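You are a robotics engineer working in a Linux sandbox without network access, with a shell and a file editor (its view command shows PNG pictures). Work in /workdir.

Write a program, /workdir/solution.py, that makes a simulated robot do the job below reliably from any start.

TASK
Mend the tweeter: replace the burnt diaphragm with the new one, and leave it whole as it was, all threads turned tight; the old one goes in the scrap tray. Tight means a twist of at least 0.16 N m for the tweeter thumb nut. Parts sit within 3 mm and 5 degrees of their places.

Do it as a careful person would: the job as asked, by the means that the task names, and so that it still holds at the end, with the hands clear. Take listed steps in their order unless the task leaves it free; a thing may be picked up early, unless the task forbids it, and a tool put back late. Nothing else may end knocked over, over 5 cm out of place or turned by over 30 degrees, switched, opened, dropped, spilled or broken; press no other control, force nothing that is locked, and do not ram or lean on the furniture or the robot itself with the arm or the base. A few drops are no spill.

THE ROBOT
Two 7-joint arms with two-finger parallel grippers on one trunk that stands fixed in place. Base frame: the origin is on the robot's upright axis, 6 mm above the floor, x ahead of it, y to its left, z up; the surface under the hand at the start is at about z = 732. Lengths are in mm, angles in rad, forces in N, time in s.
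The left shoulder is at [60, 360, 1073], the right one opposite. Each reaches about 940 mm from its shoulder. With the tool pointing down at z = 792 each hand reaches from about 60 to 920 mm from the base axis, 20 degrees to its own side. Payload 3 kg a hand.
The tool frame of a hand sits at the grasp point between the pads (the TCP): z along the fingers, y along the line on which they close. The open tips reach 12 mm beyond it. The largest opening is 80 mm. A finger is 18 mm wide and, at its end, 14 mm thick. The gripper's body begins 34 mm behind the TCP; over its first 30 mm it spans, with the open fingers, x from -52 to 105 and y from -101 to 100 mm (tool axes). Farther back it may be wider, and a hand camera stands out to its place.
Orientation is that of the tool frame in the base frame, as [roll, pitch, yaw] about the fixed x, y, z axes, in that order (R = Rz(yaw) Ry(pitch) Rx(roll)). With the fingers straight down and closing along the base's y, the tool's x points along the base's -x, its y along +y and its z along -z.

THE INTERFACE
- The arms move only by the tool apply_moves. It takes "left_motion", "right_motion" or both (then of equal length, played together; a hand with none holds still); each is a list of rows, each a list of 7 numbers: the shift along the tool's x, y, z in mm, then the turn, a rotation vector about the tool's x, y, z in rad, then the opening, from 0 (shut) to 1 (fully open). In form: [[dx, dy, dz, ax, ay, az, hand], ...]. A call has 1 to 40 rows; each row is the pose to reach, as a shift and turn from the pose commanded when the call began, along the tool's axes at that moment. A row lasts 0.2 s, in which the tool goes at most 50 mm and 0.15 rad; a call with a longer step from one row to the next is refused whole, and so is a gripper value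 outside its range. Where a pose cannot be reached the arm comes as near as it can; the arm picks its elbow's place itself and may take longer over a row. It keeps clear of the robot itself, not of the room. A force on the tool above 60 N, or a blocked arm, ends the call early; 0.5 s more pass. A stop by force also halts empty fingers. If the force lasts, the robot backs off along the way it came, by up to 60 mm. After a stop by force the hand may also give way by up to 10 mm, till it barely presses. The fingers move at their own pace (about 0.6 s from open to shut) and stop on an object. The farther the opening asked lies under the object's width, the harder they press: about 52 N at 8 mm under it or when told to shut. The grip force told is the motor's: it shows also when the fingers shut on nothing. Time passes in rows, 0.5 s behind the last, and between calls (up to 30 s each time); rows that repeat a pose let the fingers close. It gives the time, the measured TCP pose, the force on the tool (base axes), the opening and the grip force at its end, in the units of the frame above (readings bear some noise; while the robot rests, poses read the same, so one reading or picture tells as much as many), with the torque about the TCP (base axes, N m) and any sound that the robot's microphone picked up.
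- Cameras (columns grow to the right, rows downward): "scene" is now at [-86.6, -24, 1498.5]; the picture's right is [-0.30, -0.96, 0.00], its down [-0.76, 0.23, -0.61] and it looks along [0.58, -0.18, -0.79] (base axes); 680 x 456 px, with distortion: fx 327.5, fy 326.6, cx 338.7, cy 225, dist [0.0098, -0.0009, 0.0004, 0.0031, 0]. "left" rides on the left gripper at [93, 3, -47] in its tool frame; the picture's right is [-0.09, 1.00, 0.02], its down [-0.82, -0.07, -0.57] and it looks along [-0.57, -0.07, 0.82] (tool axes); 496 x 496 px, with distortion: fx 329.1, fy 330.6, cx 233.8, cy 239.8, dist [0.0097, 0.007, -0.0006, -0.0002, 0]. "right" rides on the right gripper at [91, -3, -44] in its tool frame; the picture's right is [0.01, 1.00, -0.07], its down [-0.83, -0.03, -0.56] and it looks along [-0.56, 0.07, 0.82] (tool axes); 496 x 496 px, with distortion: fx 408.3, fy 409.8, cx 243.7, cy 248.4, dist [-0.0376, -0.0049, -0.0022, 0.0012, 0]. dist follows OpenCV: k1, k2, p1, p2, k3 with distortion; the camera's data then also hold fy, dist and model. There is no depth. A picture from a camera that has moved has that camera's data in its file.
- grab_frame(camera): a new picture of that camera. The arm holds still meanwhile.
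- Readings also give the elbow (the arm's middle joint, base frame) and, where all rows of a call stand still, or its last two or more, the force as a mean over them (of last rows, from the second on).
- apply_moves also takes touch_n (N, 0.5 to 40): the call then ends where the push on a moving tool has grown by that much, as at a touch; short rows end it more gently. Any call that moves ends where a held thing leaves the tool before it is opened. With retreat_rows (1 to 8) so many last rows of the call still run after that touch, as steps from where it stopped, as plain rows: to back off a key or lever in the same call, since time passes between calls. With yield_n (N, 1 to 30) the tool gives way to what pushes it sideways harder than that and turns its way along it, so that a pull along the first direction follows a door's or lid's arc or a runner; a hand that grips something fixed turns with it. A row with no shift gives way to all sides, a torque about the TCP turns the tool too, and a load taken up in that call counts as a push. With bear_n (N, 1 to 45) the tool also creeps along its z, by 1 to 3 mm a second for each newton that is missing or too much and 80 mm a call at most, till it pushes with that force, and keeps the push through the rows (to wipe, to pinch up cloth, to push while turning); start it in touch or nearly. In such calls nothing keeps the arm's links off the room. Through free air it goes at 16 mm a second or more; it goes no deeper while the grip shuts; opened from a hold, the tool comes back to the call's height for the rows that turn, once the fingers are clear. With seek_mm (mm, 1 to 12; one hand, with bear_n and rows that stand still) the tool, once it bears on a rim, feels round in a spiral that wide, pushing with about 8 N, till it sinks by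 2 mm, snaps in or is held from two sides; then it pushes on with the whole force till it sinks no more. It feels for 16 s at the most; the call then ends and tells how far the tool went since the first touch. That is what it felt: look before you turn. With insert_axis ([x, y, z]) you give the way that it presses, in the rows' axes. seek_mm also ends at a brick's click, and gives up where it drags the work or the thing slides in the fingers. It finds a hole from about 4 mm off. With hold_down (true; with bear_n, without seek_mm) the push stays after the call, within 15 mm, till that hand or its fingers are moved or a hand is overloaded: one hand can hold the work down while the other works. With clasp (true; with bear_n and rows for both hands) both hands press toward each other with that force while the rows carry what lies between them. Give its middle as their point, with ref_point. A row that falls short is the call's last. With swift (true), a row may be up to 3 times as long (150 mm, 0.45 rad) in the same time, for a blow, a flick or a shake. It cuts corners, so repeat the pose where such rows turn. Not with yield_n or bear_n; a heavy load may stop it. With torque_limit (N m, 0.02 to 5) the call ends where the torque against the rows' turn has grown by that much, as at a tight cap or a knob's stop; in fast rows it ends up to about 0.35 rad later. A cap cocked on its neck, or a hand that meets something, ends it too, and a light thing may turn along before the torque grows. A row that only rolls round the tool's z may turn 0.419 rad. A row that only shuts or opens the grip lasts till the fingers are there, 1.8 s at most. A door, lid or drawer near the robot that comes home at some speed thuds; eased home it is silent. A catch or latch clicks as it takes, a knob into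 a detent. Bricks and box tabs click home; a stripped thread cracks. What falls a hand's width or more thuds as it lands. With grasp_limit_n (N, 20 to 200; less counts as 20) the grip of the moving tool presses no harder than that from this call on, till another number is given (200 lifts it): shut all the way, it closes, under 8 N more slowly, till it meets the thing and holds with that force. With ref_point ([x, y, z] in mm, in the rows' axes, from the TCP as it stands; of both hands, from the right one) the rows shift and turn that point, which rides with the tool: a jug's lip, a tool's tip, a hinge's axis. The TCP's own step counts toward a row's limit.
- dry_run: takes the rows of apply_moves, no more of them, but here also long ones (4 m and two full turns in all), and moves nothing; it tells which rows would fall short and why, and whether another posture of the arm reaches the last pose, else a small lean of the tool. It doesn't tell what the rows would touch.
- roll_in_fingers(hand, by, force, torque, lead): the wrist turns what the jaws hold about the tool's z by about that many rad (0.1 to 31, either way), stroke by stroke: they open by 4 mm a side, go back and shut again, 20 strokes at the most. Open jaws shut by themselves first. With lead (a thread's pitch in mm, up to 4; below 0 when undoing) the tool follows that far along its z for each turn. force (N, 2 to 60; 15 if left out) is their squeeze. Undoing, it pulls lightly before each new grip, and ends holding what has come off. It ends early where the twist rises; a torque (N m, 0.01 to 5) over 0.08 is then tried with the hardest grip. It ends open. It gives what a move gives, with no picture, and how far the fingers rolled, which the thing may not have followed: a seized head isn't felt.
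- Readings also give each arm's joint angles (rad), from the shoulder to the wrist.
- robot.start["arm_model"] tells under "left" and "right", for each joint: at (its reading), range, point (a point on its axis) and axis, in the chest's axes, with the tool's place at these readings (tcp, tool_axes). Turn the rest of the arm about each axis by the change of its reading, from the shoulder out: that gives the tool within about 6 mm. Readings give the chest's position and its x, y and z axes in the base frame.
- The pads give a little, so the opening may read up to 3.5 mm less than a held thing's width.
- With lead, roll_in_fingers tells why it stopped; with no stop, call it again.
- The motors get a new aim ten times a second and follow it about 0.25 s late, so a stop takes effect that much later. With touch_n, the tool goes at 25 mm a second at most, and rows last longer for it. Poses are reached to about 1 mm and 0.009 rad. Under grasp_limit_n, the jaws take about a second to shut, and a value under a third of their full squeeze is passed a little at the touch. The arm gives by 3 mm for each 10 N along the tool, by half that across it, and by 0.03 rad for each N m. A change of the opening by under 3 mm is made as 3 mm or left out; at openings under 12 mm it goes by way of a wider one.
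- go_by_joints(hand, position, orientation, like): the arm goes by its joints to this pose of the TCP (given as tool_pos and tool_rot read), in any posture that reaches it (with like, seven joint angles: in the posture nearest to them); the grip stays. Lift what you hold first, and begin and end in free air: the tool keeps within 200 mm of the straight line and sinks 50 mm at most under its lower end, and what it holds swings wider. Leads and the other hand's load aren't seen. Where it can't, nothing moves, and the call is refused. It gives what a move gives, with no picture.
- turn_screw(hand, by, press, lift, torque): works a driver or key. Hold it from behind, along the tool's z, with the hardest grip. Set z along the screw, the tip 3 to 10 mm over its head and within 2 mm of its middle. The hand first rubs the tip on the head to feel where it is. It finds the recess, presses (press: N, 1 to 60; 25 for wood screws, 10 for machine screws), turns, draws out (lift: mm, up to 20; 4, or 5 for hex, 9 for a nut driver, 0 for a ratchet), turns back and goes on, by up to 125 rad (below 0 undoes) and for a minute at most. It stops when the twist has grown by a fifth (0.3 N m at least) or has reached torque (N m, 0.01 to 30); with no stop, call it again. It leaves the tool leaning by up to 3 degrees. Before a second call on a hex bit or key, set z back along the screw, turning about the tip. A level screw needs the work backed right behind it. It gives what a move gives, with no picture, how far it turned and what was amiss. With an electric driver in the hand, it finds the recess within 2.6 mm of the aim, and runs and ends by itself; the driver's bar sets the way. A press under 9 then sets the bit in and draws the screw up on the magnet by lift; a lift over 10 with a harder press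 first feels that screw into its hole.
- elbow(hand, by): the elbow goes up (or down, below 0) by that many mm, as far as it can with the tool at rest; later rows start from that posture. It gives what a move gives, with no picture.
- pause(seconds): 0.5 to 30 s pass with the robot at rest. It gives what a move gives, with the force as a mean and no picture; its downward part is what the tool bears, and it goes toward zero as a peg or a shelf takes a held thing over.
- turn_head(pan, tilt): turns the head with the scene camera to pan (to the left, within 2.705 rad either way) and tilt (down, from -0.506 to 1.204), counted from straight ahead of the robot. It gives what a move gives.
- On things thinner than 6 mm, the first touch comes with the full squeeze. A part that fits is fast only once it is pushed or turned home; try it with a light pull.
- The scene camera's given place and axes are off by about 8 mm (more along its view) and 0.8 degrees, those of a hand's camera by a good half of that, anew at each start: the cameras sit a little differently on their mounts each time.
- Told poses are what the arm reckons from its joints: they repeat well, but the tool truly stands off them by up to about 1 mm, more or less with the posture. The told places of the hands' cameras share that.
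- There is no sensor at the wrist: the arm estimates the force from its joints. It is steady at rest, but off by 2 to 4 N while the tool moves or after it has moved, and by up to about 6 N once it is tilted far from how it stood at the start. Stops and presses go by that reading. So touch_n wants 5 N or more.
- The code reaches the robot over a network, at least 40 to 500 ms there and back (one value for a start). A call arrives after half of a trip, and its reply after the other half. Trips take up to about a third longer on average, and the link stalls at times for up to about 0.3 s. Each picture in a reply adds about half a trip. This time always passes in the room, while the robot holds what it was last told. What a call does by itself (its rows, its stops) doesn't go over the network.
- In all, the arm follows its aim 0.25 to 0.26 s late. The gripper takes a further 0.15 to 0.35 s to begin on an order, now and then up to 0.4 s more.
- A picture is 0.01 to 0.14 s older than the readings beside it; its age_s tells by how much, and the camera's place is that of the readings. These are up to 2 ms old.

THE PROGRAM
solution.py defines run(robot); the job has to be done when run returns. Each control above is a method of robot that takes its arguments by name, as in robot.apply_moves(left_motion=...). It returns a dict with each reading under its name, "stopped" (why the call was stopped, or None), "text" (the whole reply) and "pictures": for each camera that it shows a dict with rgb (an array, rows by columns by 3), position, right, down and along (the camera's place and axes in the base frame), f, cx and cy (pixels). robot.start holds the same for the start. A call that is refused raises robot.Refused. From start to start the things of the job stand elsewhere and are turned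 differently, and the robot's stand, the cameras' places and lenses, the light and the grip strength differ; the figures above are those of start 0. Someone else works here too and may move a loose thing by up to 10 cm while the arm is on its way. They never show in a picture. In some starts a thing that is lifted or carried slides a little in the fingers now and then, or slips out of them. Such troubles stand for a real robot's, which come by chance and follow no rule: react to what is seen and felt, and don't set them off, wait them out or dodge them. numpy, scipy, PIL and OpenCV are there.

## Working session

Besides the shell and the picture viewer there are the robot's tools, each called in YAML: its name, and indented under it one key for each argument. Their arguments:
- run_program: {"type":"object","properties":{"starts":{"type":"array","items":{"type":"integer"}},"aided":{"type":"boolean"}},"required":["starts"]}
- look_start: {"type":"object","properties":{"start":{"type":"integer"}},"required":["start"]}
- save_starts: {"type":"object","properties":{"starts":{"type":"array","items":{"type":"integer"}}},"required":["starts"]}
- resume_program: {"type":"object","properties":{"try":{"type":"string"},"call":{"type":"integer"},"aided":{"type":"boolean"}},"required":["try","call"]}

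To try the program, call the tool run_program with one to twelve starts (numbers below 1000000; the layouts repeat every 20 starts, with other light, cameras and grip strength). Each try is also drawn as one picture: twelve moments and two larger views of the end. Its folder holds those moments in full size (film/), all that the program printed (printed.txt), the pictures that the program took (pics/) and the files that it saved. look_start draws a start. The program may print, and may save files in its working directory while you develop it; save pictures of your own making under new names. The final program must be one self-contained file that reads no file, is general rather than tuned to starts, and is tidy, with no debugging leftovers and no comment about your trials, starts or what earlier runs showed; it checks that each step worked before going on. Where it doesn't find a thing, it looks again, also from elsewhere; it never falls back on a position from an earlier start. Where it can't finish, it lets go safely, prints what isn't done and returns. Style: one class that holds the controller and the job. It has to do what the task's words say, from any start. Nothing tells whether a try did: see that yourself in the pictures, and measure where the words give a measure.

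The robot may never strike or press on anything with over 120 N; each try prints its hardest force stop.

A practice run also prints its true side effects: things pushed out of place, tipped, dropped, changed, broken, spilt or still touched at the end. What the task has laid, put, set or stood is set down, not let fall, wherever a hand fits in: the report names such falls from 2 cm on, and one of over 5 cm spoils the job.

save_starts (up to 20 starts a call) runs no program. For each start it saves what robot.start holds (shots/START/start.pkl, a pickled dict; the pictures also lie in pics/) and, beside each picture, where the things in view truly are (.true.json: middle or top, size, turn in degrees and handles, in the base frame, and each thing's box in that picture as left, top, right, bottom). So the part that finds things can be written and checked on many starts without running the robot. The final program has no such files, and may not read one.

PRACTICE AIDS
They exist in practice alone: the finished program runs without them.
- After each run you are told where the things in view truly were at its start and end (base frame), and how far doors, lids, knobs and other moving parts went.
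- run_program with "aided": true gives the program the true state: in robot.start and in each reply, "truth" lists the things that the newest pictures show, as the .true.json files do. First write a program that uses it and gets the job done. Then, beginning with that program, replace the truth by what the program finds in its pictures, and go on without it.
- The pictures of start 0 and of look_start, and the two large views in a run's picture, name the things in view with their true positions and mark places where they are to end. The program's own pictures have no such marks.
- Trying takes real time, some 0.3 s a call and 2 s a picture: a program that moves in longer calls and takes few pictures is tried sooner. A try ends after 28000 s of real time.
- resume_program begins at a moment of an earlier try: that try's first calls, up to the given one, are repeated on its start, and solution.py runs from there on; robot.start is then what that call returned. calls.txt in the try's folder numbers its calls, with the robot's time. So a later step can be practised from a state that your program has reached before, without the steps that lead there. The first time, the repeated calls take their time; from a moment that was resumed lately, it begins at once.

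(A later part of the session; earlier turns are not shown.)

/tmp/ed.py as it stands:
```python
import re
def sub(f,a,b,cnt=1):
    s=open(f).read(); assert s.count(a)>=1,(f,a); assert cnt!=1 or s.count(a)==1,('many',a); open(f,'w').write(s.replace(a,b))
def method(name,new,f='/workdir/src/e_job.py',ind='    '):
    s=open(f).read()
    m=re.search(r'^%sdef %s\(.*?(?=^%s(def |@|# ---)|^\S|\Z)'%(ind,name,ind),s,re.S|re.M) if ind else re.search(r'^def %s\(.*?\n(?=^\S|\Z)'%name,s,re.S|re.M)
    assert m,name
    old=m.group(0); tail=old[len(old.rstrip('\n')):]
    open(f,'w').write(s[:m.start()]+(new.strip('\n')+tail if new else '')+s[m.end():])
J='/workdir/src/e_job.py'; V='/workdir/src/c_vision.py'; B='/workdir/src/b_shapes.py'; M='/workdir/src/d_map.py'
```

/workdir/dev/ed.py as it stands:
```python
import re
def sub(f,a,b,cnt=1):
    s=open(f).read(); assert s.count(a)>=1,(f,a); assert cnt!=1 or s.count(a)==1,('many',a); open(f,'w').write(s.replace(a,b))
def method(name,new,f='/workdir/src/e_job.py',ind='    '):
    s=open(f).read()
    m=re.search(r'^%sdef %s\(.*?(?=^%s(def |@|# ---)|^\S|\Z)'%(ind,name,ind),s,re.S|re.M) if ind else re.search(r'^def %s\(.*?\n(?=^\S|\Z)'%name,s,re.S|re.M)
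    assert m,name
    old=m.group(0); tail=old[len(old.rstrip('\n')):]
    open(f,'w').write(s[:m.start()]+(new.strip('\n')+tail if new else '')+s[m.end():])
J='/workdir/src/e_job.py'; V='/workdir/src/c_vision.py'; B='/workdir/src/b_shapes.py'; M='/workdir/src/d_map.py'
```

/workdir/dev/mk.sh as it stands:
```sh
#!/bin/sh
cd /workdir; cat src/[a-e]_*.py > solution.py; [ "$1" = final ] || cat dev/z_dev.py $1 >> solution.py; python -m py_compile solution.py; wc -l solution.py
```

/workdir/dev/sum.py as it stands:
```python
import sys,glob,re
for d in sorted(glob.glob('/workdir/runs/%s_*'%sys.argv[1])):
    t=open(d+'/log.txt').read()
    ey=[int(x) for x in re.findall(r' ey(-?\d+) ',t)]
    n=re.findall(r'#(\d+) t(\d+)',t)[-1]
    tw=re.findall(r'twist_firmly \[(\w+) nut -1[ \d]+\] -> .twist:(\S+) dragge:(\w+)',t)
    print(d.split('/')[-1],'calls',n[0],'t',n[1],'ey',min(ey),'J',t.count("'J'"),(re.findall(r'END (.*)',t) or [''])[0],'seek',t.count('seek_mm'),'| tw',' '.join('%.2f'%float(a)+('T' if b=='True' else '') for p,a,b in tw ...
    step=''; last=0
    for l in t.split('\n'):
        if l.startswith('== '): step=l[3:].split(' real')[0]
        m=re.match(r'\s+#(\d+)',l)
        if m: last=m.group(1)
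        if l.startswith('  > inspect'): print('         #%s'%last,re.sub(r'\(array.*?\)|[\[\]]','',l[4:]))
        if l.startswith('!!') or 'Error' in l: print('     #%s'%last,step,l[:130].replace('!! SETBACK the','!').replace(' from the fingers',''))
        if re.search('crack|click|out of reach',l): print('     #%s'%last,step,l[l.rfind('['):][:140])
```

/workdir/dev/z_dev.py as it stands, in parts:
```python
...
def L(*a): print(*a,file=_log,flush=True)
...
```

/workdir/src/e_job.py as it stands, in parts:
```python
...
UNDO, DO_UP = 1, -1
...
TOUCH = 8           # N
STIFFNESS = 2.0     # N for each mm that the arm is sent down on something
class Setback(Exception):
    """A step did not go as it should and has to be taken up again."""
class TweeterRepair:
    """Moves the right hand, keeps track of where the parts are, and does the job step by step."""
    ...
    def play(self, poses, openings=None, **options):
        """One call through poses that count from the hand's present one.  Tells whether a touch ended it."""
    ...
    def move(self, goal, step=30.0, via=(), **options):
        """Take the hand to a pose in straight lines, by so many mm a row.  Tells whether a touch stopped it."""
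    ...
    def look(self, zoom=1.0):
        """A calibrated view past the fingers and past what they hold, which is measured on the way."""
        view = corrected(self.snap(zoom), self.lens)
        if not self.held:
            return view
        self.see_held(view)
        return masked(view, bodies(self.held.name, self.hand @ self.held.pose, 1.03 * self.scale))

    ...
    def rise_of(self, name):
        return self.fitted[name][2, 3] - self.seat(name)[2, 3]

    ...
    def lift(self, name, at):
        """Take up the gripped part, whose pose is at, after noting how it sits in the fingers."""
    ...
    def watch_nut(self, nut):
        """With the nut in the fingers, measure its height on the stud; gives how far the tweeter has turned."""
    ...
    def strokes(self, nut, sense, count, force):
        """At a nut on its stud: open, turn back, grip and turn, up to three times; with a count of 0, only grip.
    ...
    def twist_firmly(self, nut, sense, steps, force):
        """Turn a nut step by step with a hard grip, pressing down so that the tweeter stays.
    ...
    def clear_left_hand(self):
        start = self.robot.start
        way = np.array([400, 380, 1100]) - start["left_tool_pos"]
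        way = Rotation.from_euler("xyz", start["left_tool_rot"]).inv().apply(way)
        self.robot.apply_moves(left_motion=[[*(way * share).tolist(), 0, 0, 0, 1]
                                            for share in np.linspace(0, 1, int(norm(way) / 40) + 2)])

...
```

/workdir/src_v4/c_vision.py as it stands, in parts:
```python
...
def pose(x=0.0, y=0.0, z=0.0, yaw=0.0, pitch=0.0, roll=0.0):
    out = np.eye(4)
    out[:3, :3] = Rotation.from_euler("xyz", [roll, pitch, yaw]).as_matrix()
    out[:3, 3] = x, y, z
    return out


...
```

```bash
cd /workdir/dev && python sum.py 029 | cut -c1-230; n=$(grep -n "second nut slipped" ../runs/029_start138/log.txt | head -1 | cut -d: -f1); sed -n "$((n-8)),$((n+95))p" ../runs/029_start138/log.txt | grep -v "pic right" | sed 's/ ey.* j[-0-9.]*\/[-0-9.]*//; s/  */ /g' | cut -c1-150
```

```text
029_start108 calls 577 t 1014 ey -345 J 9 real 1758 cpu 86 seek 0 | tw 0.09 0.01 -0.04 0.02 0.06 0.05 0.08 0.01 -0.07 0.04 0.08 0.07 0.06 0.07 0.13 0.41T 0.28T 0.04 0.03 -0.03 0.03 0.01 -0.00 -0.02 0.15 0.48 0.26
     #187 reach [new diaphragm] ! new diaphragm is no longer where it was
         #200 inspect new diaphragm -> True , '(448.8 -186.7 743.0 y-120.0 t0.2)')
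029_start122 calls 524 t 1127 ey -355 J 14 real 1942 cpu 84 seek 0 | tw 0.02 -0.12 -0.07 0.20 -0.10 0.13 -0.08 0.30 0.30 0.43 0.18 0.18 0.30 0.38
029_start123 calls 534 t 1069 ey -367 J 13 real 1875 cpu 91 seek 0 | tw 0.01 0.07 0.07 0.05 -0.00 0.47 0.63 -0.03 0.01 -0.03 -0.02 0.03 0.22 0.35 0.50
029_start126 calls 506 t 1004 ey -348 J 15 real 1467 cpu 81 seek 0 | tw -0.06 -0.09 0.05 0.16 0.39T 0.30T 0.07 0.35 0.38T
     #196 reach [new diaphragm] ! new diaphragm slipped
         #209 inspect new diaphragm -> True , '(556.7 -121.2 763.2 y-84.0 t47.9)')
         #251 inspect new diaphragm -> True , '(488.7 -72.5 741.9 y179.9 t0.4)')
029_start128 calls 506 t 966 ey -344 J 5 real 1703 cpu 84 seek 0 | tw -0.16 -0.04 0.09 0.03 0.04 0.25 0.37T 0.42T 0.07 0.05 0.32 0.34 0.31T
029_start129 calls 523 t 916 ey -366 J 19 real 1696 cpu 85 seek 0 | tw -0.06 0.05 0.02 0.03 -0.04 0.14 0.30 0.42 0.01 0.05 0.07 0.15 0.32 0.18 0.31 0.24
029_start132 calls 509 t 996 ey -357 J 11 real 1722 cpu 84 seek 0 | tw 0.19 -0.00 0.10 0.09 0.43 0.23 0.29 0.03 0.03 0.08 -0.04 -0.01 0.20 0.50
029_start135 calls 573 t 1182 ey -361 J 3 real 2172 cpu 92 seek 0 | tw -0.05 -0.04 0.07 0.24 0.13 0.06 0.22 0.27 0.01 0.23 0.42 0.52 0.16 0.10 -0.03 0.22 0.09 0.05 0.02 0.17 0.11 0.06 0.20 -0.14 -0.02 -0.00 0.33 0.41
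029_start136 calls 604 t 1038 ey -395 J 2 real 1853 cpu 94 seek 0 | tw -0.01 0.11 0.01 0.14 0.03 0.14T 0.27T 0.18T 0.16T 0.35T 0.37T 0.03 -0.04 0.17 0.17 -0.22 -0.09 0.11T 0.36T 0.34T
029_start138 calls 706 t 1306 ey -356 J 8 real 1682 cpu 90 seek 0 | tw 
     #70 park [] ! first nut slipped
         #80 inspect first nut -> True , '(712.7 -117.5 757.7 y-157.4 t91.7)')
     #94 park [] ! first nut slipped
         #105 inspect first nut -> True , '(685.2 -160.3 753.1 y58.9 t76.6)')
     #117 hunt [first nut] ! first nut slipped
         #132 inspect first nut -> True , '(682.4 -168.9 753.2 y-99.4 t77.9)')
         #172 inspect first nut -> True , '(545.4 -272.2 746.8 y-60.5 t1.5)')
     #236 reach [second nut 8 -0.800] ! second nut slipped
     #251 hunt [second nut] ! second nut is on its stud
     #296 reach [second nut 8 -0.800] ! second nut is stuck
     #340 reach [second nut 8 -0.800] ! second nut is stuck
     #396 reach [second nut 8 -0.800] ! second nut is stuck
     #440 reach [second nut 8 -0.800] ! second nut is stuck
     #496 reach [second nut 8 -0.800] ! second nut is stuck
     #541 reach [second nut 8 -0.800] ! second nut is stuck
     #597 reach [second nut 8 -0.800] ! second nut is stuck
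     #660 reach [second nut 8 -0.800] ! second nut is stuck
     #704 reach [second nut 8 -0.800] ! second nut is stuck
029_start147 calls 518 t 955 ey -361 J 9 real 1712 cpu 91 seek 1 | tw 0.08 -0.01 -0.02 -0.02 0.04 0.37 0.39 -0.01 -0.03 -0.00 0.01 0.02 0.42 0.34
029_start153 calls 497 t 1016 ey -361 J 11 real 1840 cpu 84 seek 0 | tw -0.19 0.13 0.08 -0.02 0.27 0.45 0.13 0.02 -0.03 0.07 0.43 0.48
 #233 t522 7 {'touch_n': 8} (623.5 25.0 830.6 y144.5 t0.2) F [-0.6, 0.1, -0.4] Mz -0.12 g 20.2 35.7 
 TRUE nut[624 25 800 y-16 t0] [728 -135 745 y-143 t0]
 TRUE nut[623 25 801 y-16 t0] [728 -135 745 y-143 t0]
 #235 t524 7 (623.5 24.9 847.5 y144.5 t0.2) F [0.4, -0.6, -0.9] Mz -0.32 g 20.2 35.6 
 TRUE nut[624 25 817 y-17 t0] [728 -135 745 y-143 t0]
 #236 t526 2 (624.0 24.4 880.5 y144.5 t0.2) F [1.4, 1.0, 0.1] Mz -0.31 g 12.9 0.1 
 TRUE nut[623 25 791 y-24 t0] [728 -135 745 y-143 t0]
!! SETBACK the second nut slipped from the fingers
 #237 t528 2 (624.3 24.9 879.8 y144.4 t0.2) F [0.7, 1.2, 1.0] Mz -0.13 g 22.1 0.0 
 #238 t529 2 (623.4 24.3 905.8 y144.4 t0.2) F [1.1, 1.6, 0.1] Mz -0.15 g 22.1 0.0 
== take_off [second nut] real 710
== take [second nut] real 710
== reach [second nut] real 710
== hunt [second nut] real 710
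 #239 t530 0 {'J': 1} (623.2 24.4 905.8 y144.4 t0.2) F [0.9, 0.2, 0.2] Mz -0.11 g 22.1 0.0 
 #240 t532 5 (619.2 23.6 918.6 y105.6 t0.2) F [2.6, -0.1, 1.1] Mz -0.06 g 79.8 0.0 
 #241 t534 5 (615.3 23.2 931.1 y67.2 t0.1) F [1.1, 0.7, -0.2] Mz -0.22 g 79.8 0.0 
 #242 t536 5 (611.4 23.2 943.3 y28.4 t0.2) F [1.6, 0.4, 0.6] Mz 0.04 g 79.8 0.0 
 #243 t538 3 (608.7 23.0 951.3 y5.2 t0.2) F [-0.1, 0.6, 0.7] Mz -0.04 g 79.8 0.1 
 #245 t540 0 {'J': 1} (608.2 23.2 951.7 y5.5 t0.2) F [1.7, 0.2, 1.1] Mz -0.03 g 79.8 0.1 
 #246 t542 5 (614.5 15.6 950.9 y43.8 t0.1) F [0.6, 0.9, 0.5] Mz 0.06 g 79.8 0.0 
 #247 t543 4 (619.7 10.1 950.8 y74.5 t0.2) F [-0.1, 1.0, 0.2] Mz 0.01 g 79.8 0.1 
 #249 t546 5 (629.2 12.6 950.0 y112.7 t0.1) F [1.2, 1.4, 1.2] Mz -0.12 g 79.8 0.1 
 #250 t547 4 (636.1 14.2 949.8 y143.2 t0.2) F [1.2, 2.0, 1.7] Mz -0.09 g 79.8 0.1 
!! SETBACK the second nut is on its stud
== take_off [second nut] real 728
== take [second nut] real 728
== unscrew [second nut] real 728
== reach [second nut 8 -0.800] real 728
 #252 t553 5 (631.3 19.5 931.8 y104.9 t0.5) F [1.7, 0.8, 1.4] Mz 0.14 g 79.8 0.0 
 #253 t555 5 (625.8 23.3 913.3 y67.2 t0.3) F [-0.1, 1.2, 3.0] Mz 0.2 g 79.8 0.1 
 #254 t556 2 (623.7 25.0 906.2 y52.4 t0.3) F [0.6, 1.3, 1.2] Mz -0.03 g 79.8 0.1 
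 > tw (629.8 -18.0 780.6 y-81.7 t0.0) 0.93 cov(-0.2 -0.5 0.0)0.84 sec(-0.0 0.0 5.5)0.93
 #256 t559 1 (623.7 24.9 905.2 y52.4 t0.2) F [1.7, 1.4, 1.9] Mz -0.06 g 41.4 0.1 
 #257 t560 3 (624.0 24.6 856.8 y52.4 t0.2) F [-0.4, 0.4, 2.6] Mz -0.02 g 28.6 0.0 
 > tw (629.8 -17.8 780.6 y-81.9 t0.0) 0.89 cov(-0.3 -0.4 0.0)0.89 sec(-0.0 -0.0 5.4)0.91
 #259 t564 13 {'touch_n': 8} (623.1 24.6 821.5 y52.4 t0.3) F [0.2, 0.4, 1.5] Mz 0.07 g 28.6 0.1 
 #260 t566 3 {'grasp_limit_n': 200} (624.3 24.6 820.6 y52.4 t0.3) F [0.6, 2.6, 2.5] Mz 0.14 g 19.9 50.2 
 TRUE cov[630 -18 780 y-83 t0] nut[624 25 791 y-24 t0] [728 -135 745 y-143 t0] old[630 -18 780 y-82 t0]
 #261 t567 2 (624.3 24.7 820.6 y52.4 t0.2) F [-3.9, -1.1, 13.8] Mz 0.15 g 19.9 50.4 
 #262 t569 2 (624.6 24.8 820.6 y52.4 t0.3) F [-7.2, -3.3, 23.0] Mz 0.11 g 19.9 50.9 
 TRUE mag[630 -18 745 y-83 t0] nut[625 25 791 y-24 t0] [728 -135 745 y-143 t0]
 #263 t570 5 (625.7 25.5 820.3 y67.1 t0.5) F [-1.9, 0.2, 20.3] Mz -0.26 g 19.9 51.0 
 TRUE mag[641 -15 745 y-70 t0] cov[640 -15 780 y-70 t0] nut[626 26 791 y-10 t0] [728 -135 745 y-143 t0] old[640 -14 780 y-69 t0]
 > tw (641.1 -14.7 780.6 y-69.7 t0.0) 0.94 cov(0.1 -0.2 0.0)0.92 sec(-0.0 -0.0 5.6)0.96
 > watch_nut [second nut] -> 0.211 RISE 5.57
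 #265 t573 3 (623.5 23.8 820.4 y67.6 t0.1) F [-0.7, 1.1, 1.6] Mz 0.06 g 28.8 0.1 
 TRUE mag[640 -16 745 y-68 t0] cov[640 -16 780 y-69 t0] nut[624 25 791 y-10 t0] [728 -135 745 y-143 t0] old[640 -15 780 y-68 t0]
 > twist_firmly [second nut 1 2 200] -> {twist:0.320 dragge:True} 
 #266 t575 3 {'grasp_limit_n': 200} (625.9 26.1 821.7 y64.7 t0.0) F [-1.0, 1.2, 0.4] Mz -0.05 g 19.9 51.4 
 TRUE mag[641 -16 745 y-69 t0] nut[625 24 791 y-10 t0] [728 -135 745 y-143 t0] old[640 -16 780 y-69 t0]
 #267 t577 2 (625.9 26.2 821.6 y64.7 t0.0) F [-5.4, -2.4, 11.8] Mz -0.08 g 19.9 51.4 
 #268 t578 2 (626.9 26.6 821.6 y64.5 t0.2) F [-9.6, -5.6, 26.3] Mz -0.08 g 19.9 50.9 
 TRUE cov[641 -16 780 y-70 t0] nut[626 25 791 y-10 t0] [728 -135 745 y-143 t0] old[641 -15 780 y-69 t0]
 #269 t580 5 (628.6 27.3 820.9 y78.9 t0.6) F [-3.4, -1.8, 25.1] Mz -0.43 g 19.9 51.1 
 TRUE mag[651 -12 745 y-59 t0] cov[651 -12 780 y-59 t0] nut[628 25 791 y1 t0] [728 -135 745 y-143 t0] old[650 -12 780 y-58 t0]
 > tw (651.3 -11.8 780.6 y-58.7 t0.0) 0.95 cov(0.0 -0.3 0.0)0.93 sec(-0.0 -0.0 5.6)0.98
 > watch_nut [second nut] -> 0.192 RISE 5.56
 #271 t583 3 (626.0 25.3 821.0 y79.9 t0.1) F [1.1, 0.0, 0.4] Mz 0.03 g 28.8 0.1 
 TRUE mag[650 -13 745 y-57 t0] cov[650 -13 780 y-57 t0] nut[626 24 791 y2 t0] [728 -135 745 y-143 t0] old[649 -13 780 y-56 t0]
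 > twist_firmly [second nut 1 2 200] -> {twist:0.460 dragge:True} 
== reach [cover] real 777
 #272 t585 5 (626.4 26.2 905.9 y79.9 t0.1) F [1.2, -0.3, 0.2] Mz -0.05 g 28.8 0.1 
 #273 t586 5 (646.8 -5.4 906.1 y114.6 t0.1) F [0.2, 1.0, 0.5] Mz 0.05 g 28.8 0.0 
 #274 t587 1 (650.9 -11.5 905.7 y121.2 t0.1) F [0.1, 1.7, 0.5] Mz 0.05 g 28.8 0.1 
 > tw (650.2 -12.9 780.6 y-56.8 t0.0) 0.87 cov(-0.1 -0.4 0.0)0.85 sec(-0.0 -0.0 5.6)0.97
 #276 t590 1 (650.5 -12.9 905.7 y123.3 t0.1) F [-0.2, -0.1, 0.0] Mz 0.02 g 47.9 0.1 
 #277 t591 3 (649.7 -12.7 852.5 y123.3 t0.1) F [0.5, 0.7, 1.4] Mz 0.09 g 47.9 0.0 
 > tw (650.3 -12.9 780.6 y-56.7 t0.0) 0.87 cov(-0.2 -0.4 0.0)0.89 sec(-0.0 0.0 5.6)0.99
 #279 t596 13 {'touch_n': 8} (650.6 -13.4 817.7 y123.3 t0.3) F [0.6, 1.5, 1.8] Mz 0.23 g 47.9 0.1 
 #280 t597 2 {'grasp_limit_n': 45} (650.5 -13.4 817.8 y123.3 t0.3) F [0.6, 1.6, 1.7] Mz 0.23 g 33.3 45.1 
 #281 t601 15 (629.7 -19.0 817.9 y99.1 t0.4) F [4.0, 1.5, 0.2] Mz 0.16 g 33.3 44.7 
 TRUE mag[630 -18 745 y-80 t0] cov[629 -18 780 y-81 t0] nut[623 25 791 y-22 t0] [728 -135 745 y-143 t0] old[630 -18 780 y-80 t0]
 #282 t603 2 (628.6 -18.6 817.8 y98.6 t0.5) F [1.8, -0.1, 0.8] Mz 0.06 g 42.3 0.0 
 TRUE mag[630 -18 745 y-81 t0] old[629 -18 780 y-80 t0]
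== reach [second nut 8 -0.800] real 799
 #283 t605 5 (629.4 -18.9 904.8 y98.6 t0.3) F [0.7, 1.4, 0.2] Mz -0.07 g 42.3 0.0 
 #284 t607 5 (622.8 17.1 905.9 y60.7 t0.0) F [1.1, -0.1, 1.5] Mz -0.13 g 42.3 0.0 
 #285 t608 1 (622.3 24.0 905.7 y53.0 t0.1) F [1.3, 0.8, 0.1] Mz -0.04 g 42.3 0.1 
 > tw (629.6 -18.2 780.6 y-81.1 t0.0) 0.93 cov(0.0 -0.1 0.0)0.89 sec(-0.0 -0.0 5.3)0.94
 #287 t610 1 (622.3 24.1 906.0 y53.2 t0.1) F [1.1, 1.1, 0.0] Mz -0.03 g 28.3 0.1 
 #288 t611 3 (623.8 24.5 855.9 y53.2 t0.1) F [-0.1, 0.8, 1.3] Mz 0.05 g 28.3 0.2 
 > tw (629.6 -18.2 780.6 y-81.2 t0.0) 0.93 cov(0.0 -0.0 0.0)0.86 sec(-0.1 -0.1 5.2)0.93
 #290 t616 13 {'touch_n': 8} (622.2 24.5 821.0 y52.7 t0.1) F [-0.1, 0.7, 1.0] Mz 0.16 g 28.3 0.1 
 #291 t618 3 {'grasp_limit_n': 200} (623.0 24.6 820.5 y53.3 t0.3) F [0.3, 0.5, 0.5] Mz 0.07 g 19.9 51.3 
 TRUE cov[629 -18 780 y-82 t0] nut[623 24 791 y-22 t0] [728 -135 745 y-143 t0] old[630 -18 780 y-80 t0]
 #292 t619 2 (623.0 24.7 820.4 y53.2 t0.3) F [-4.2, -3.2, 11.7] Mz 0.08 g 19.9 50.9 
 #293 t620 2 (623.7 25.0 820.6 y53.2 t0.5) F [-8.2, -4.6, 26.0] Mz -0.02 g 19.9 50.5 
 TRUE cov[630 -18 780 y-82 t0] nut[624 25 791 y-22 t0] [728 -135 745 y-143 t0] old[630 -17 780 y-81 t0]
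 #294 t622 5 (625.6 26.1 820.3 y67.7 t0.6) F [-1.9, 0.6, 24.1] Mz -0.27 g 19.9 51.5 
 TRUE mag[641 -15 745 y-69 t0] cov[641 -15 780 y-70 t0] nut[626 26 791 y-10 t0] [728 -135 745 y-143 t0] old[641 -14 780 y-68 t0]
 TRUE cov[641 -14 780 y-70 t0]
```

```bash
cd /workdir/dev && cat res.py; cat x_res.py | cut -c1-200; grep -n "RISE" ../runs/029_start138/log.txt | sed -n 8,22p | awk '{print $NF}' | tr '\n' ' '
```

```text
# res.py RUN CALL NSTEPS [extra]: dev/x_res.py restores the state of the last picture up to CALL and skips NSTEPS steps
import sys,glob,pickle,base64,zlib
r,c,k=sys.argv[1],int(sys.argv[2]),int(sys.argv[3])
fs=sorted(glob.glob('/workdir/runs/%s/x_*.pkl'%r)); f=[f for f in fs if int(f.split('x_')[-1][:-4])>c][0] if len(sys.argv)<6 else '/workdir/runs/%s/x_%03d.pkl'%(r,int(sys.argv[5]))
st=pickle.load(open(f,'rb'))['state']; print(f,list(st['fitted']),list(st['loose']),st['held'] and st['held'].name)
open('/workdir/dev/x_res.py','w').write('''
import base64 as _b,zlib as _z
_ST=_pk.loads(_z.decompress(_b.b64decode(%r)))
_at=TweeterRepair.attempt; _cnt=[0]
def _att(self,*a):
    _cnt[0]+=1
    if _cnt[0]>%d: return _at(self,*a)
TweeterRepair.attempt=_att
def _clh(self):
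    vars(self).update(_ST); h=self.held; self.held=None; self.note(self.robot.start); self.held=h; self.opening=0 if h else self.gap; self.robot.n=%d
TweeterRepair.clear_left_hand=_clh
'''%(base64.b64encode(zlib.compress(pickle.dumps(st))),k,c)+(open(sys.argv[4]).read() if len(sys.argv)>4 and sys.argv[4]!='-' else ''))

import base64 as _b,zlib as _z
_ST=_pk.loads(_z.decompress(_b.b64decode(b'eJzt3W1sE2UAB/CWtdsExiQwp4IJH0S3EBaIwjCDXLWZBToGDFGWYNitve0KffPuCm6ybJK9MDlikGcQ+IKLC/EDAgNJRHFFZnAa0GgiL2JkxDACOGAxQ8OieH05x7autKNru+v/H8KW53n2PP/fdb3rt9Vom
_at=TweeterRepair.attempt; _cnt=[0]
def _att(self,*a):
    _cnt[0]+=1
    if _cnt[0]>8: return _at(self,*a)
TweeterRepair.attempt=_att
def _clh(self):
    vars(self).update(_ST); h=self.held; self.held=None; self.note(self.robot.start); self.held=h; self.opening=0 if h else self.gap; self.robot.n=284
TweeterRepair.clear_left_hand=_clh
4.78 5.08 0.76 1.01 1.32 1.98 2.63 3.39 4.13 4.83 5.46 4.94 5.57 5.56 5.77 
```

```bash
cd /workdir/dev && cat > x_e1.py <<'E'

def _exp(self):
    self.clear_left_hand(); nut='second nut'
    self.strokes(nut,UNDO,0,40); self.watch_nut(nut)
    L('-- undo, no press')
    for _ in range(2):
        self.play([pose(yaw=0.1),pose(yaw=0.2)]); self.watch_nut(nut)
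    L('-- pull')
    r=self.move(pose(z=10) @ self.hand, 1.5, touch_n=TOUCH); L('pull stopped',r); self.look()
    if r:
        self.play([pose(z=self.push / STIFFNESS)])
        L('-- do up')
        for _ in range(3):
            self.play([pose(yaw=-0.1),pose(yaw=-0.2)]); self.watch_nut(nut)
        L('-- undo')
        for _ in range(6):
            self.play([pose(yaw=0.1),pose(yaw=0.2)]); self.watch_nut(nut)
        r=self.move(pose(z=10) @ self.hand, 1.5, touch_n=TOUCH); L('pull stopped',r); self.look()
TweeterRepair.run=_exp
E
python res.py 029_start138 259 3 x_e1.py && ./mk.sh dev/x_res.py
```

```text
/workdir/runs/029_start138/x_264.pkl ['magnet', 'old diaphragm', 'cover', 'second nut'] ['tray', 'new diaphragm', 'first nut'] None
1479 solution.py
```

resume_program:
  try: "029_start138"
  call: 259
  aided: true

```text
start 138: the program ran to its end; ended at 599 s after 29 calls; force stops 0; side effects: hd nut0 is still touched; picture: runs/030_start138/film.png
truly, at the start (base frame, mm): horn tweeter magnet middle [629.0, -18.0, 772.0], turned -81.0 degrees; throat cover middle [629.0, -18.0, 802.0], turned -81.0 degrees; new diaphragm middle [460.0, -364.0, 753.0], turned 105.0 degrees; tweeter thumb nut middle [622.0, 25.0, 800.0], turned -81.0 degrees; tweeter thumb nut middle [635.0, -61.0, 801.0], turned 66.0 degrees; burnt diaphragm middle [629.0, -18.0, 788.0], turned -81.0 degrees; scrap top [679.0, -264.0, 749.0], turned -85.0 degrees; level meter middle [748.0, 166.0, 770.0], turned -86.0 degrees; yellow plug middle [610.0, 185.0, 751.0], turned -82.0 degrees; green plug middle [666.0, 292.0, 751.0], turned -61.0 degrees; yellow plug middle [575.0, 120.0, 751.0], turned -123.0 degrees; green patch lead middle [574.0, 277.0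, 748.0]; green plug middle [652.0, 321.0, 751.0], turned -88.0 degrees; yellow patch lead middle [514.0, 189.0, 748.0]; scrap tray middle [679.0, -264.0, 756.0], turned -85.0 degrees; dummy load middle [751.0, 357.0, 770.0], turned -92.0 degrees
truly, at the end (base frame, mm): horn tweeter magnet middle [644.0, -13.0, 772.0], turned -61.0 degrees; throat cover middle [644.0, -13.0, 802.0], turned -61.0 degrees; new diaphragm middle [460.0, -364.0, 753.0], turned 105.0 degrees; tweeter thumb nut middle [623.0, 25.0, 816.0], turned 33.0 degrees; tweeter thumb nut middle [728.0, -135.0, 760.0], turned -143.0 degrees; burnt diaphragm middle [643.0, -13.0, 788.0], turned -60.0 degrees; scrap top [679.0, -264.0, 749.0], turned -85.0 degrees; yellow plug middle [575.0, 120.0, 751.0], turned -123.0 degrees; yellow plug middle [610.0, 185.0, 751.0], turned -82.0 degrees; level meter middle [748.0, 166.0, 770.0], turned -86.0 degrees; yellow patch lead middle [514.0, 189.0, 748.0]; green patch lead middle [574.0, 277.0, 748.0]; green plug middle [666.0, 292.0, 751.0], turned -61.0 degrees; scrap tray middle [679.0, -264.0, 756.0], turned -85.0 degrees; green plug middle [652.0, 321.0, 751.0], turned -88.0 degrees; dummy load middle [751.0, 357.0, 770.0], turned -92.0 degrees
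```

```bash
cd /workdir/dev && cat > cmp.sh <<'E'
#!/bin/sh
grep -v -E "pic right|> tw " ../runs/$1/log.txt | sed -E 's/ ey.* j[-0-9.]*\/[-0-9.]*//; s/  */ /g; s/(cov|old)\[[^]]*\]//g; s/\[728 -135[^]]*\]//' | grep -v "^ TRUE *$" | cut -c1-130
E
chmod +x cmp.sh; ./cmp.sh 030_start138
```

```text
 TRUE mag[630 -18 745 y-82 t0]  new[460 -364 745 y105 t0] nut[623 25 791 y-24 t0]   tray[679 -264 745 y-85 t0]
 #260 t566 3 {'grasp_limit_n': 40} (623.5 24.7 820.4 y52.5 t0.3) F [1.6, 4.6, 1.9] Mz 0.13 g 19.9 40.4 
 TRUE  nut[624 25 791 y-24 t0]  
 > watch_nut [second nut] -> -0.006 RISE 5.56
-- undo, no press
 #262 t569 2 (623.2 24.3 820.5 y63.8 t0.2) F [0.0, 1.4, 0.6] Mz -0.02 g 19.9 39.1 
 TRUE mag[636 -17 745 y-72 t0]  nut[623 24 791 y-13 t0]  
 > watch_nut [second nut] -> 0.168 RISE 5.43
 #264 t571 2 (623.5 24.1 820.5 y75.0 t0.2) F [-0.4, 1.1, 1.5] Mz -0.04 g 19.9 40.0 
 TRUE mag[645 -14 745 y-61 t0]  nut[624 24 791 y-2 t0]  
 > watch_nut [second nut] -> 0.200 RISE 5.51
-- pull
 #266 t574 7 {'touch_n': 8} (623.3 23.8 821.0 y75.2 t0.2) F [-0.5, 1.4, 2.7] Mz -0.08 g 19.9 39.5 stopped in row 4 TOUCH's lin ["s
pull stopped True
 TRUE nut[623 24 791 y-2 t0] 
 #268 t575 1 (623.6 24.1 822.1 y75.2 t0.2) F [0.1, 0.4, 1.3] Mz -0.05 g 19.9 40.5 
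 TRUE nut[623 24 792 y-2 t0] 
-- do up
 #269 t576 2 (623.8 23.9 821.6 y63.9 t0.2) F [0.8, 1.0, 1.0] Mz -0.06 g 19.9 39.8 
 TRUE nut[624 24 792 y-13 t0] 
 > watch_nut [second nut] -> -0.006 RISE 6.52
 #271 t579 2 (623.7 23.9 821.7 y52.4 t0.1) F [0.4, -0.4, 0.7] Mz 0.0 g 19.9 40.2 
 TRUE nut[624 24 792 y-24 t0] 
 > watch_nut [second nut] -> 0.008 RISE 6.71
 #273 t581 2 (623.4 24.1 821.6 y41.0 t0.1) F [0.1, 1.1, 1.0] Mz -0.06 g 19.9 39.6 
 TRUE nut[623 24 792 y-36 t0] 
 > watch_nut [second nut] -> 0.002 RISE 6.62
-- undo
 #275 t583 2 (623.8 24.0 821.6 y52.4 t0.1) F [-0.1, 0.3, 0.8] Mz 0.02 g 19.9 40.0 
 TRUE nut[624 24 792 y-24 t0] 
 > watch_nut [second nut] -> -0.001 RISE 6.71
 #277 t586 2 (624.0 24.2 821.8 y64.1 t0.2) F [0.5, 0.9, 0.0] Mz 0.0 g 19.9 39.7 
 TRUE nut[624 24 792 y-13 t1] 
 > watch_nut [second nut] -> -0.000 RISE 7.25
 #279 t588 2 (624.0 24.3 821.6 y75.3 t0.3) F [1.0, -0.2, 0.1] Mz 0.02 g 19.9 39.7 
 TRUE nut[624 24 792 y-1 t1] 
 TRUE nut[624 24 791 y-2 t1] 
 > watch_nut [second nut] -> 0.000 RISE 6.98
 #281 t590 2 (623.8 24.4 821.7 y86.8 t0.4) F [0.9, 0.9, -0.6] Mz 0.06 g 19.9 39.6 
 TRUE nut[624 25 792 y10 t1] 
 > watch_nut [second nut] -> 0.001 RISE 7.41
 #283 t592 2 (622.8 24.3 820.6 y98.3 t0.2) F [1.2, 0.7, -3.4] Mz -0.13 g 19.9 40.6 
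 TRUE mag[644 -13 745 y-60 t0]  nut[623 24 791 y22 t0]  
 TRUE mag[644 -13 745 y-61 t0]  nut[623 25 792 y22 t0] 
 > watch_nut [second nut] -> 0.001 RISE 6.46
 #285 t595 2 (623.6 24.5 821.6 y109.7 t0.3) F [1.4, 1.3, -0.9] Mz -0.03 g 19.9 40.6 
 TRUE  nut[623 25 792 y33 t1] 
 TRUE nut[624 25 792 y33 t1] 
 > watch_nut [second nut] -> -0.009 RISE 6.79
 #287 t598 7 {'touch_n': 8} (623.7 24.9 831.5 y109.6 t0.3) F [0.9, 0.3, -0.1] Mz -0.16 g 19.9 39.6 
 TRUE nut[623 25 802 y33 t1] 
pull stopped False
 TRUE nut[623 25 801 y33 t1] 
END real 534 cpu 7
```

```bash
cd /workdir/dev && python - <<'E'
exec(open('ed.py').read())
method('unscrew','''
    def comes_off(self, nut):
        """Pull lightly at the gripped nut; if it is free, lift it off its stud."""
        below = (self.magnet @ self.fitted[nut])[2, 3] - self.hand[2, 3]
        if self.move(pose(z=10) @ self.hand, 1.5, touch_n=TOUCH):
            self.play([pose(z=self.push / STIFFNESS)])
            return False
        self.lift(nut, self.hand @ pose(z=below))
        return True

    def unscrew(self, nut):
        """Undo a nut till it climbs no more and comes off.  One that sits high may only need a tug or two."""
        if self.rise_of(nut) > 4:
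            self.strokes(nut, UNDO, 0, 40)
            if any(self.comes_off(nut) for _ in range(3)):
                return
        if all(self.twist_firmly(nut, UNDO, 2, 200).dragged for _ in range(3)):
            raise Setback(f"the {nut} is stuck")
        for _ in range(18):
            before = self.rise_of(nut)
            self.strokes(nut, UNDO, 3, 40)
            self.watch_nut(nut)
            if 4 < self.rise_of(nut) < before + 0.45 and self.comes_off(nut):
                return
        raise Setback(f"the {nut} does not come off")
''')
E
python res.py 029_start138 250 3 && ./mk.sh dev/x_res.py
```

```text
/workdir/runs/029_start138/x_251.pkl ['magnet', 'old diaphragm', 'cover'] ['tray', 'new diaphragm', 'first nut'] None
1469 solution.py
```

resume_program:
  try: "029_start138"
  call: 251
  aided: true

```text
start 138: the program ran to its end; ended at 1614 s after 565 calls; force stops 0; side effects: none; picture: runs/031_start138/film.png
truly, at the start (base frame, mm): horn tweeter magnet middle [629.0, -18.0, 772.0], turned -81.0 degrees; throat cover middle [629.0, -18.0, 802.0], turned -81.0 degrees; new diaphragm middle [460.0, -364.0, 753.0], turned 105.0 degrees; tweeter thumb nut middle [622.0, 25.0, 800.0], turned -81.0 degrees; tweeter thumb nut middle [635.0, -61.0, 801.0], turned 66.0 degrees; burnt diaphragm middle [629.0, -18.0, 788.0], turned -81.0 degrees; scrap top [679.0, -264.0, 749.0], turned -85.0 degrees; level meter middle [748.0, 166.0, 770.0], turned -86.0 degrees; yellow plug middle [610.0, 185.0, 751.0], turned -82.0 degrees; green plug middle [666.0, 292.0, 751.0], turned -61.0 degrees; yellow plug middle [575.0, 120.0, 751.0], turned -123.0 degrees; green patch lead middle [574.0, 277.0, 748.0]; green plug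 middle [652.0, 321.0, 751.0], turned -88.0 degrees; yellow patch lead middle [514.0, 189.0, 748.0]; scrap tray middle [679.0, -264.0, 756.0], turned -85.0 degrees; dummy load middle [751.0, 357.0, 770.0], turned -92.0 degrees
truly, at the end (base frame, mm): horn tweeter magnet middle [627.0, -16.0, 772.0], turned -83.0 degrees; throat cover middle [627.0, -17.0, 802.0], turned 96.0 degrees; new diaphragm middle [627.0, -16.0, 788.0], turned 158.0 degrees; tweeter thumb nut middle [621.0, 27.0, 800.0], turned -7.0 degrees; tweeter thumb nut middle [632.0, -60.0, 800.0], turned -87.0 degrees; burnt diaphragm middle [675.0, -267.0, 757.0], turned -131.0 degrees; scrap top [679.0, -264.0, 749.0], turned -85.0 degrees; yellow plug middle [575.0, 120.0, 751.0], turned -123.0 degrees; level meter middle [748.0, 166.0, 770.0], turned -86.0 degrees; yellow plug middle [610.0, 185.0, 751.0], turned -82.0 degrees; yellow patch lead middle [514.0, 189.0, 748.0]; scrap tray middle [679.0, -264.0, 756.0], turned -85.0 degrees; green patch lead middle [574.0, 277.0, 748.0]; green plug middle [666.0, 292.0, 751.0], turned -61.0 degrees; orange plug middle [604.0, 405.0, 752.0], turned -140.0 degrees; leaflet middle [922.0, -256.0, 884.0], turned -86.0 degrees
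Trying again, as the second nut is on its stud.
Trying again, as the cover slipped from the fingers.
The first nut is tight, at 0.26 N m.
The second nut is tight, at 0.37 N m.
The tweeter is mended.
```

```bash
cd /workdir/dev && python sum.py 031 | cut -c1-200; ./cmp.sh 031_start138 | grep -A22 "== unscrew" | tail -16; grep -E "TRUE.*cov|SETBACK|== (put_on|take_off|scrap)" ../runs/031_start138/log.txt | grep -oE "cov\[[^]]*\]|SETBACK.*|== .*" | awk '/cov\[/{a=$4; if(a!=p){printf "%s ",$4}; p=a; next}{print ""; print}' | cut -c1-200
```

```text
031_start138 calls 815 t 1614 ey -361 J 7 real 1967 cpu 116 seek 0 | tw 0.15 -0.08 -0.00 -0.06 -0.04 0.12 0.29T 0.07T 0.34T 0.33T -0.11 -0.08 0.19 0.07 0.41 0.14T 0.56
     #269 hunt [second nut] ! second nut is on its stud
     #309 set_down [(536.4 -151.3 783.3 y63.7 t0.0)] ! cover slipped
         #321 inspect cover -> False , 'None')
         #340 inspect cover -> True , '(481.1 -2.7 785.2 y20.0 t124.6)')
         #379 inspect cover -> True , '(519.5 -150.4 746.9 y-99.2 t0.3)')
 #277 t591 13 {'touch_n': 8} (623.0 24.8 820.2 y52.4 t0.1) F [0.7, 0.6, 1.7] Mz 0.23 g 28.6 0.1 
 #278 t593 3 {'grasp_limit_n': 40} (622.8 24.7 820.6 y52.4 t0.1) F [0.1, 1.2, 0.8] Mz 0.12 g 19.9 40.6 
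 #279 t595 7 {'touch_n': 8} (623.7 24.9 831.1 y52.4 t0.1) F [-0.7, 1.3, -2.4] Mz -0.24 g 19.9 39.9 
 TRUE nut[624 26 801 y-24 t0] 
 #281 t598 7 (623.5 25.1 847.7 y52.4 t0.1) F [1.0, 0.6, -0.2] Mz -0.21 g 19.9 40.4 
 TRUE nut[624 26 818 y-24 t0] 
 #282 t599 2 (623.4 24.8 879.2 y52.4 t0.1) F [1.0, 1.1, -0.3] Mz -0.02 g 19.9 39.7 
 TRUE nut[624 25 849 y-24 t0] 
 > lift [second nut] -> None {name:second nut gap:19.900 scale:1.027 pose:(0.0 -0.1 -28.4 y0.0 t0.0)}
== park [] real 508
 #283 t601 5 (652.8 -101.1 881.1 y57.3 t0.2) F [0.9, 2.4, -0.5] Mz 0.0 g 19.9 39.7 
 TRUE nut[653 -100 851 y-19 t0] 
 #284 t602 2 (664.5 -151.2 880.3 y59.0 t0.2) F [1.1, -0.3, -0.3] Mz 0.03 g 19.9 40.1 
 TRUE nut[665 -151 850 y-18 t0] 
 > see_held [] -> None {name:second nut gap:19.900 scale:1.027 pose:(0.0 -0.1 -28.4 y0.0 t0.0)}
== set_down [(664.0 -152.0 775.0 y59.1 t0.0)] real 512
y-82 
== take_off [second nut] real 470

SETBACK the second nut is on its stud

== take_off [second nut] real 490

== take_off [cover] real 526
y-42 y-27 y-26 y19 
SETBACK the cover slipped from the fingers
y20 
== take_off [cover] real 549
y46 y69 y91 y89 y88 y81 y117 y153 y154 
== scrap [old diaphragm] real 730

== put_on [new diaphragm] real 762

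== put_on [cover] real 799
y114 y98 y99 y98 
== put_on [first nut] real 838
y99 y100 y101 y100 y101 y102 y103 y102 y103 y101 y90 y89 y90 y82 y81 y99 y91 y90 y91 y92 y82 
== put_on [second nut] real 1420
y98 y97 y96 y95 y94 y93 y94 y93 y92 y91 y92 y91 y90 y91 y90 y89 y88 y87 y86 y84 y98 y96 
```

```bash
cd /workdir && dev/mk.sh && python dev/lint.py | grep -v "unused local"; rm -rf runs/00[1-9]_* runs/01[0-5]_*; df -h . | tail -1
```

```text
1458 solution.py
unused globals {'run'}
unknown self. set() unused methods {'__init__', 'run'}
long []
/dev/vda        252G   15G   68G  18% /
```

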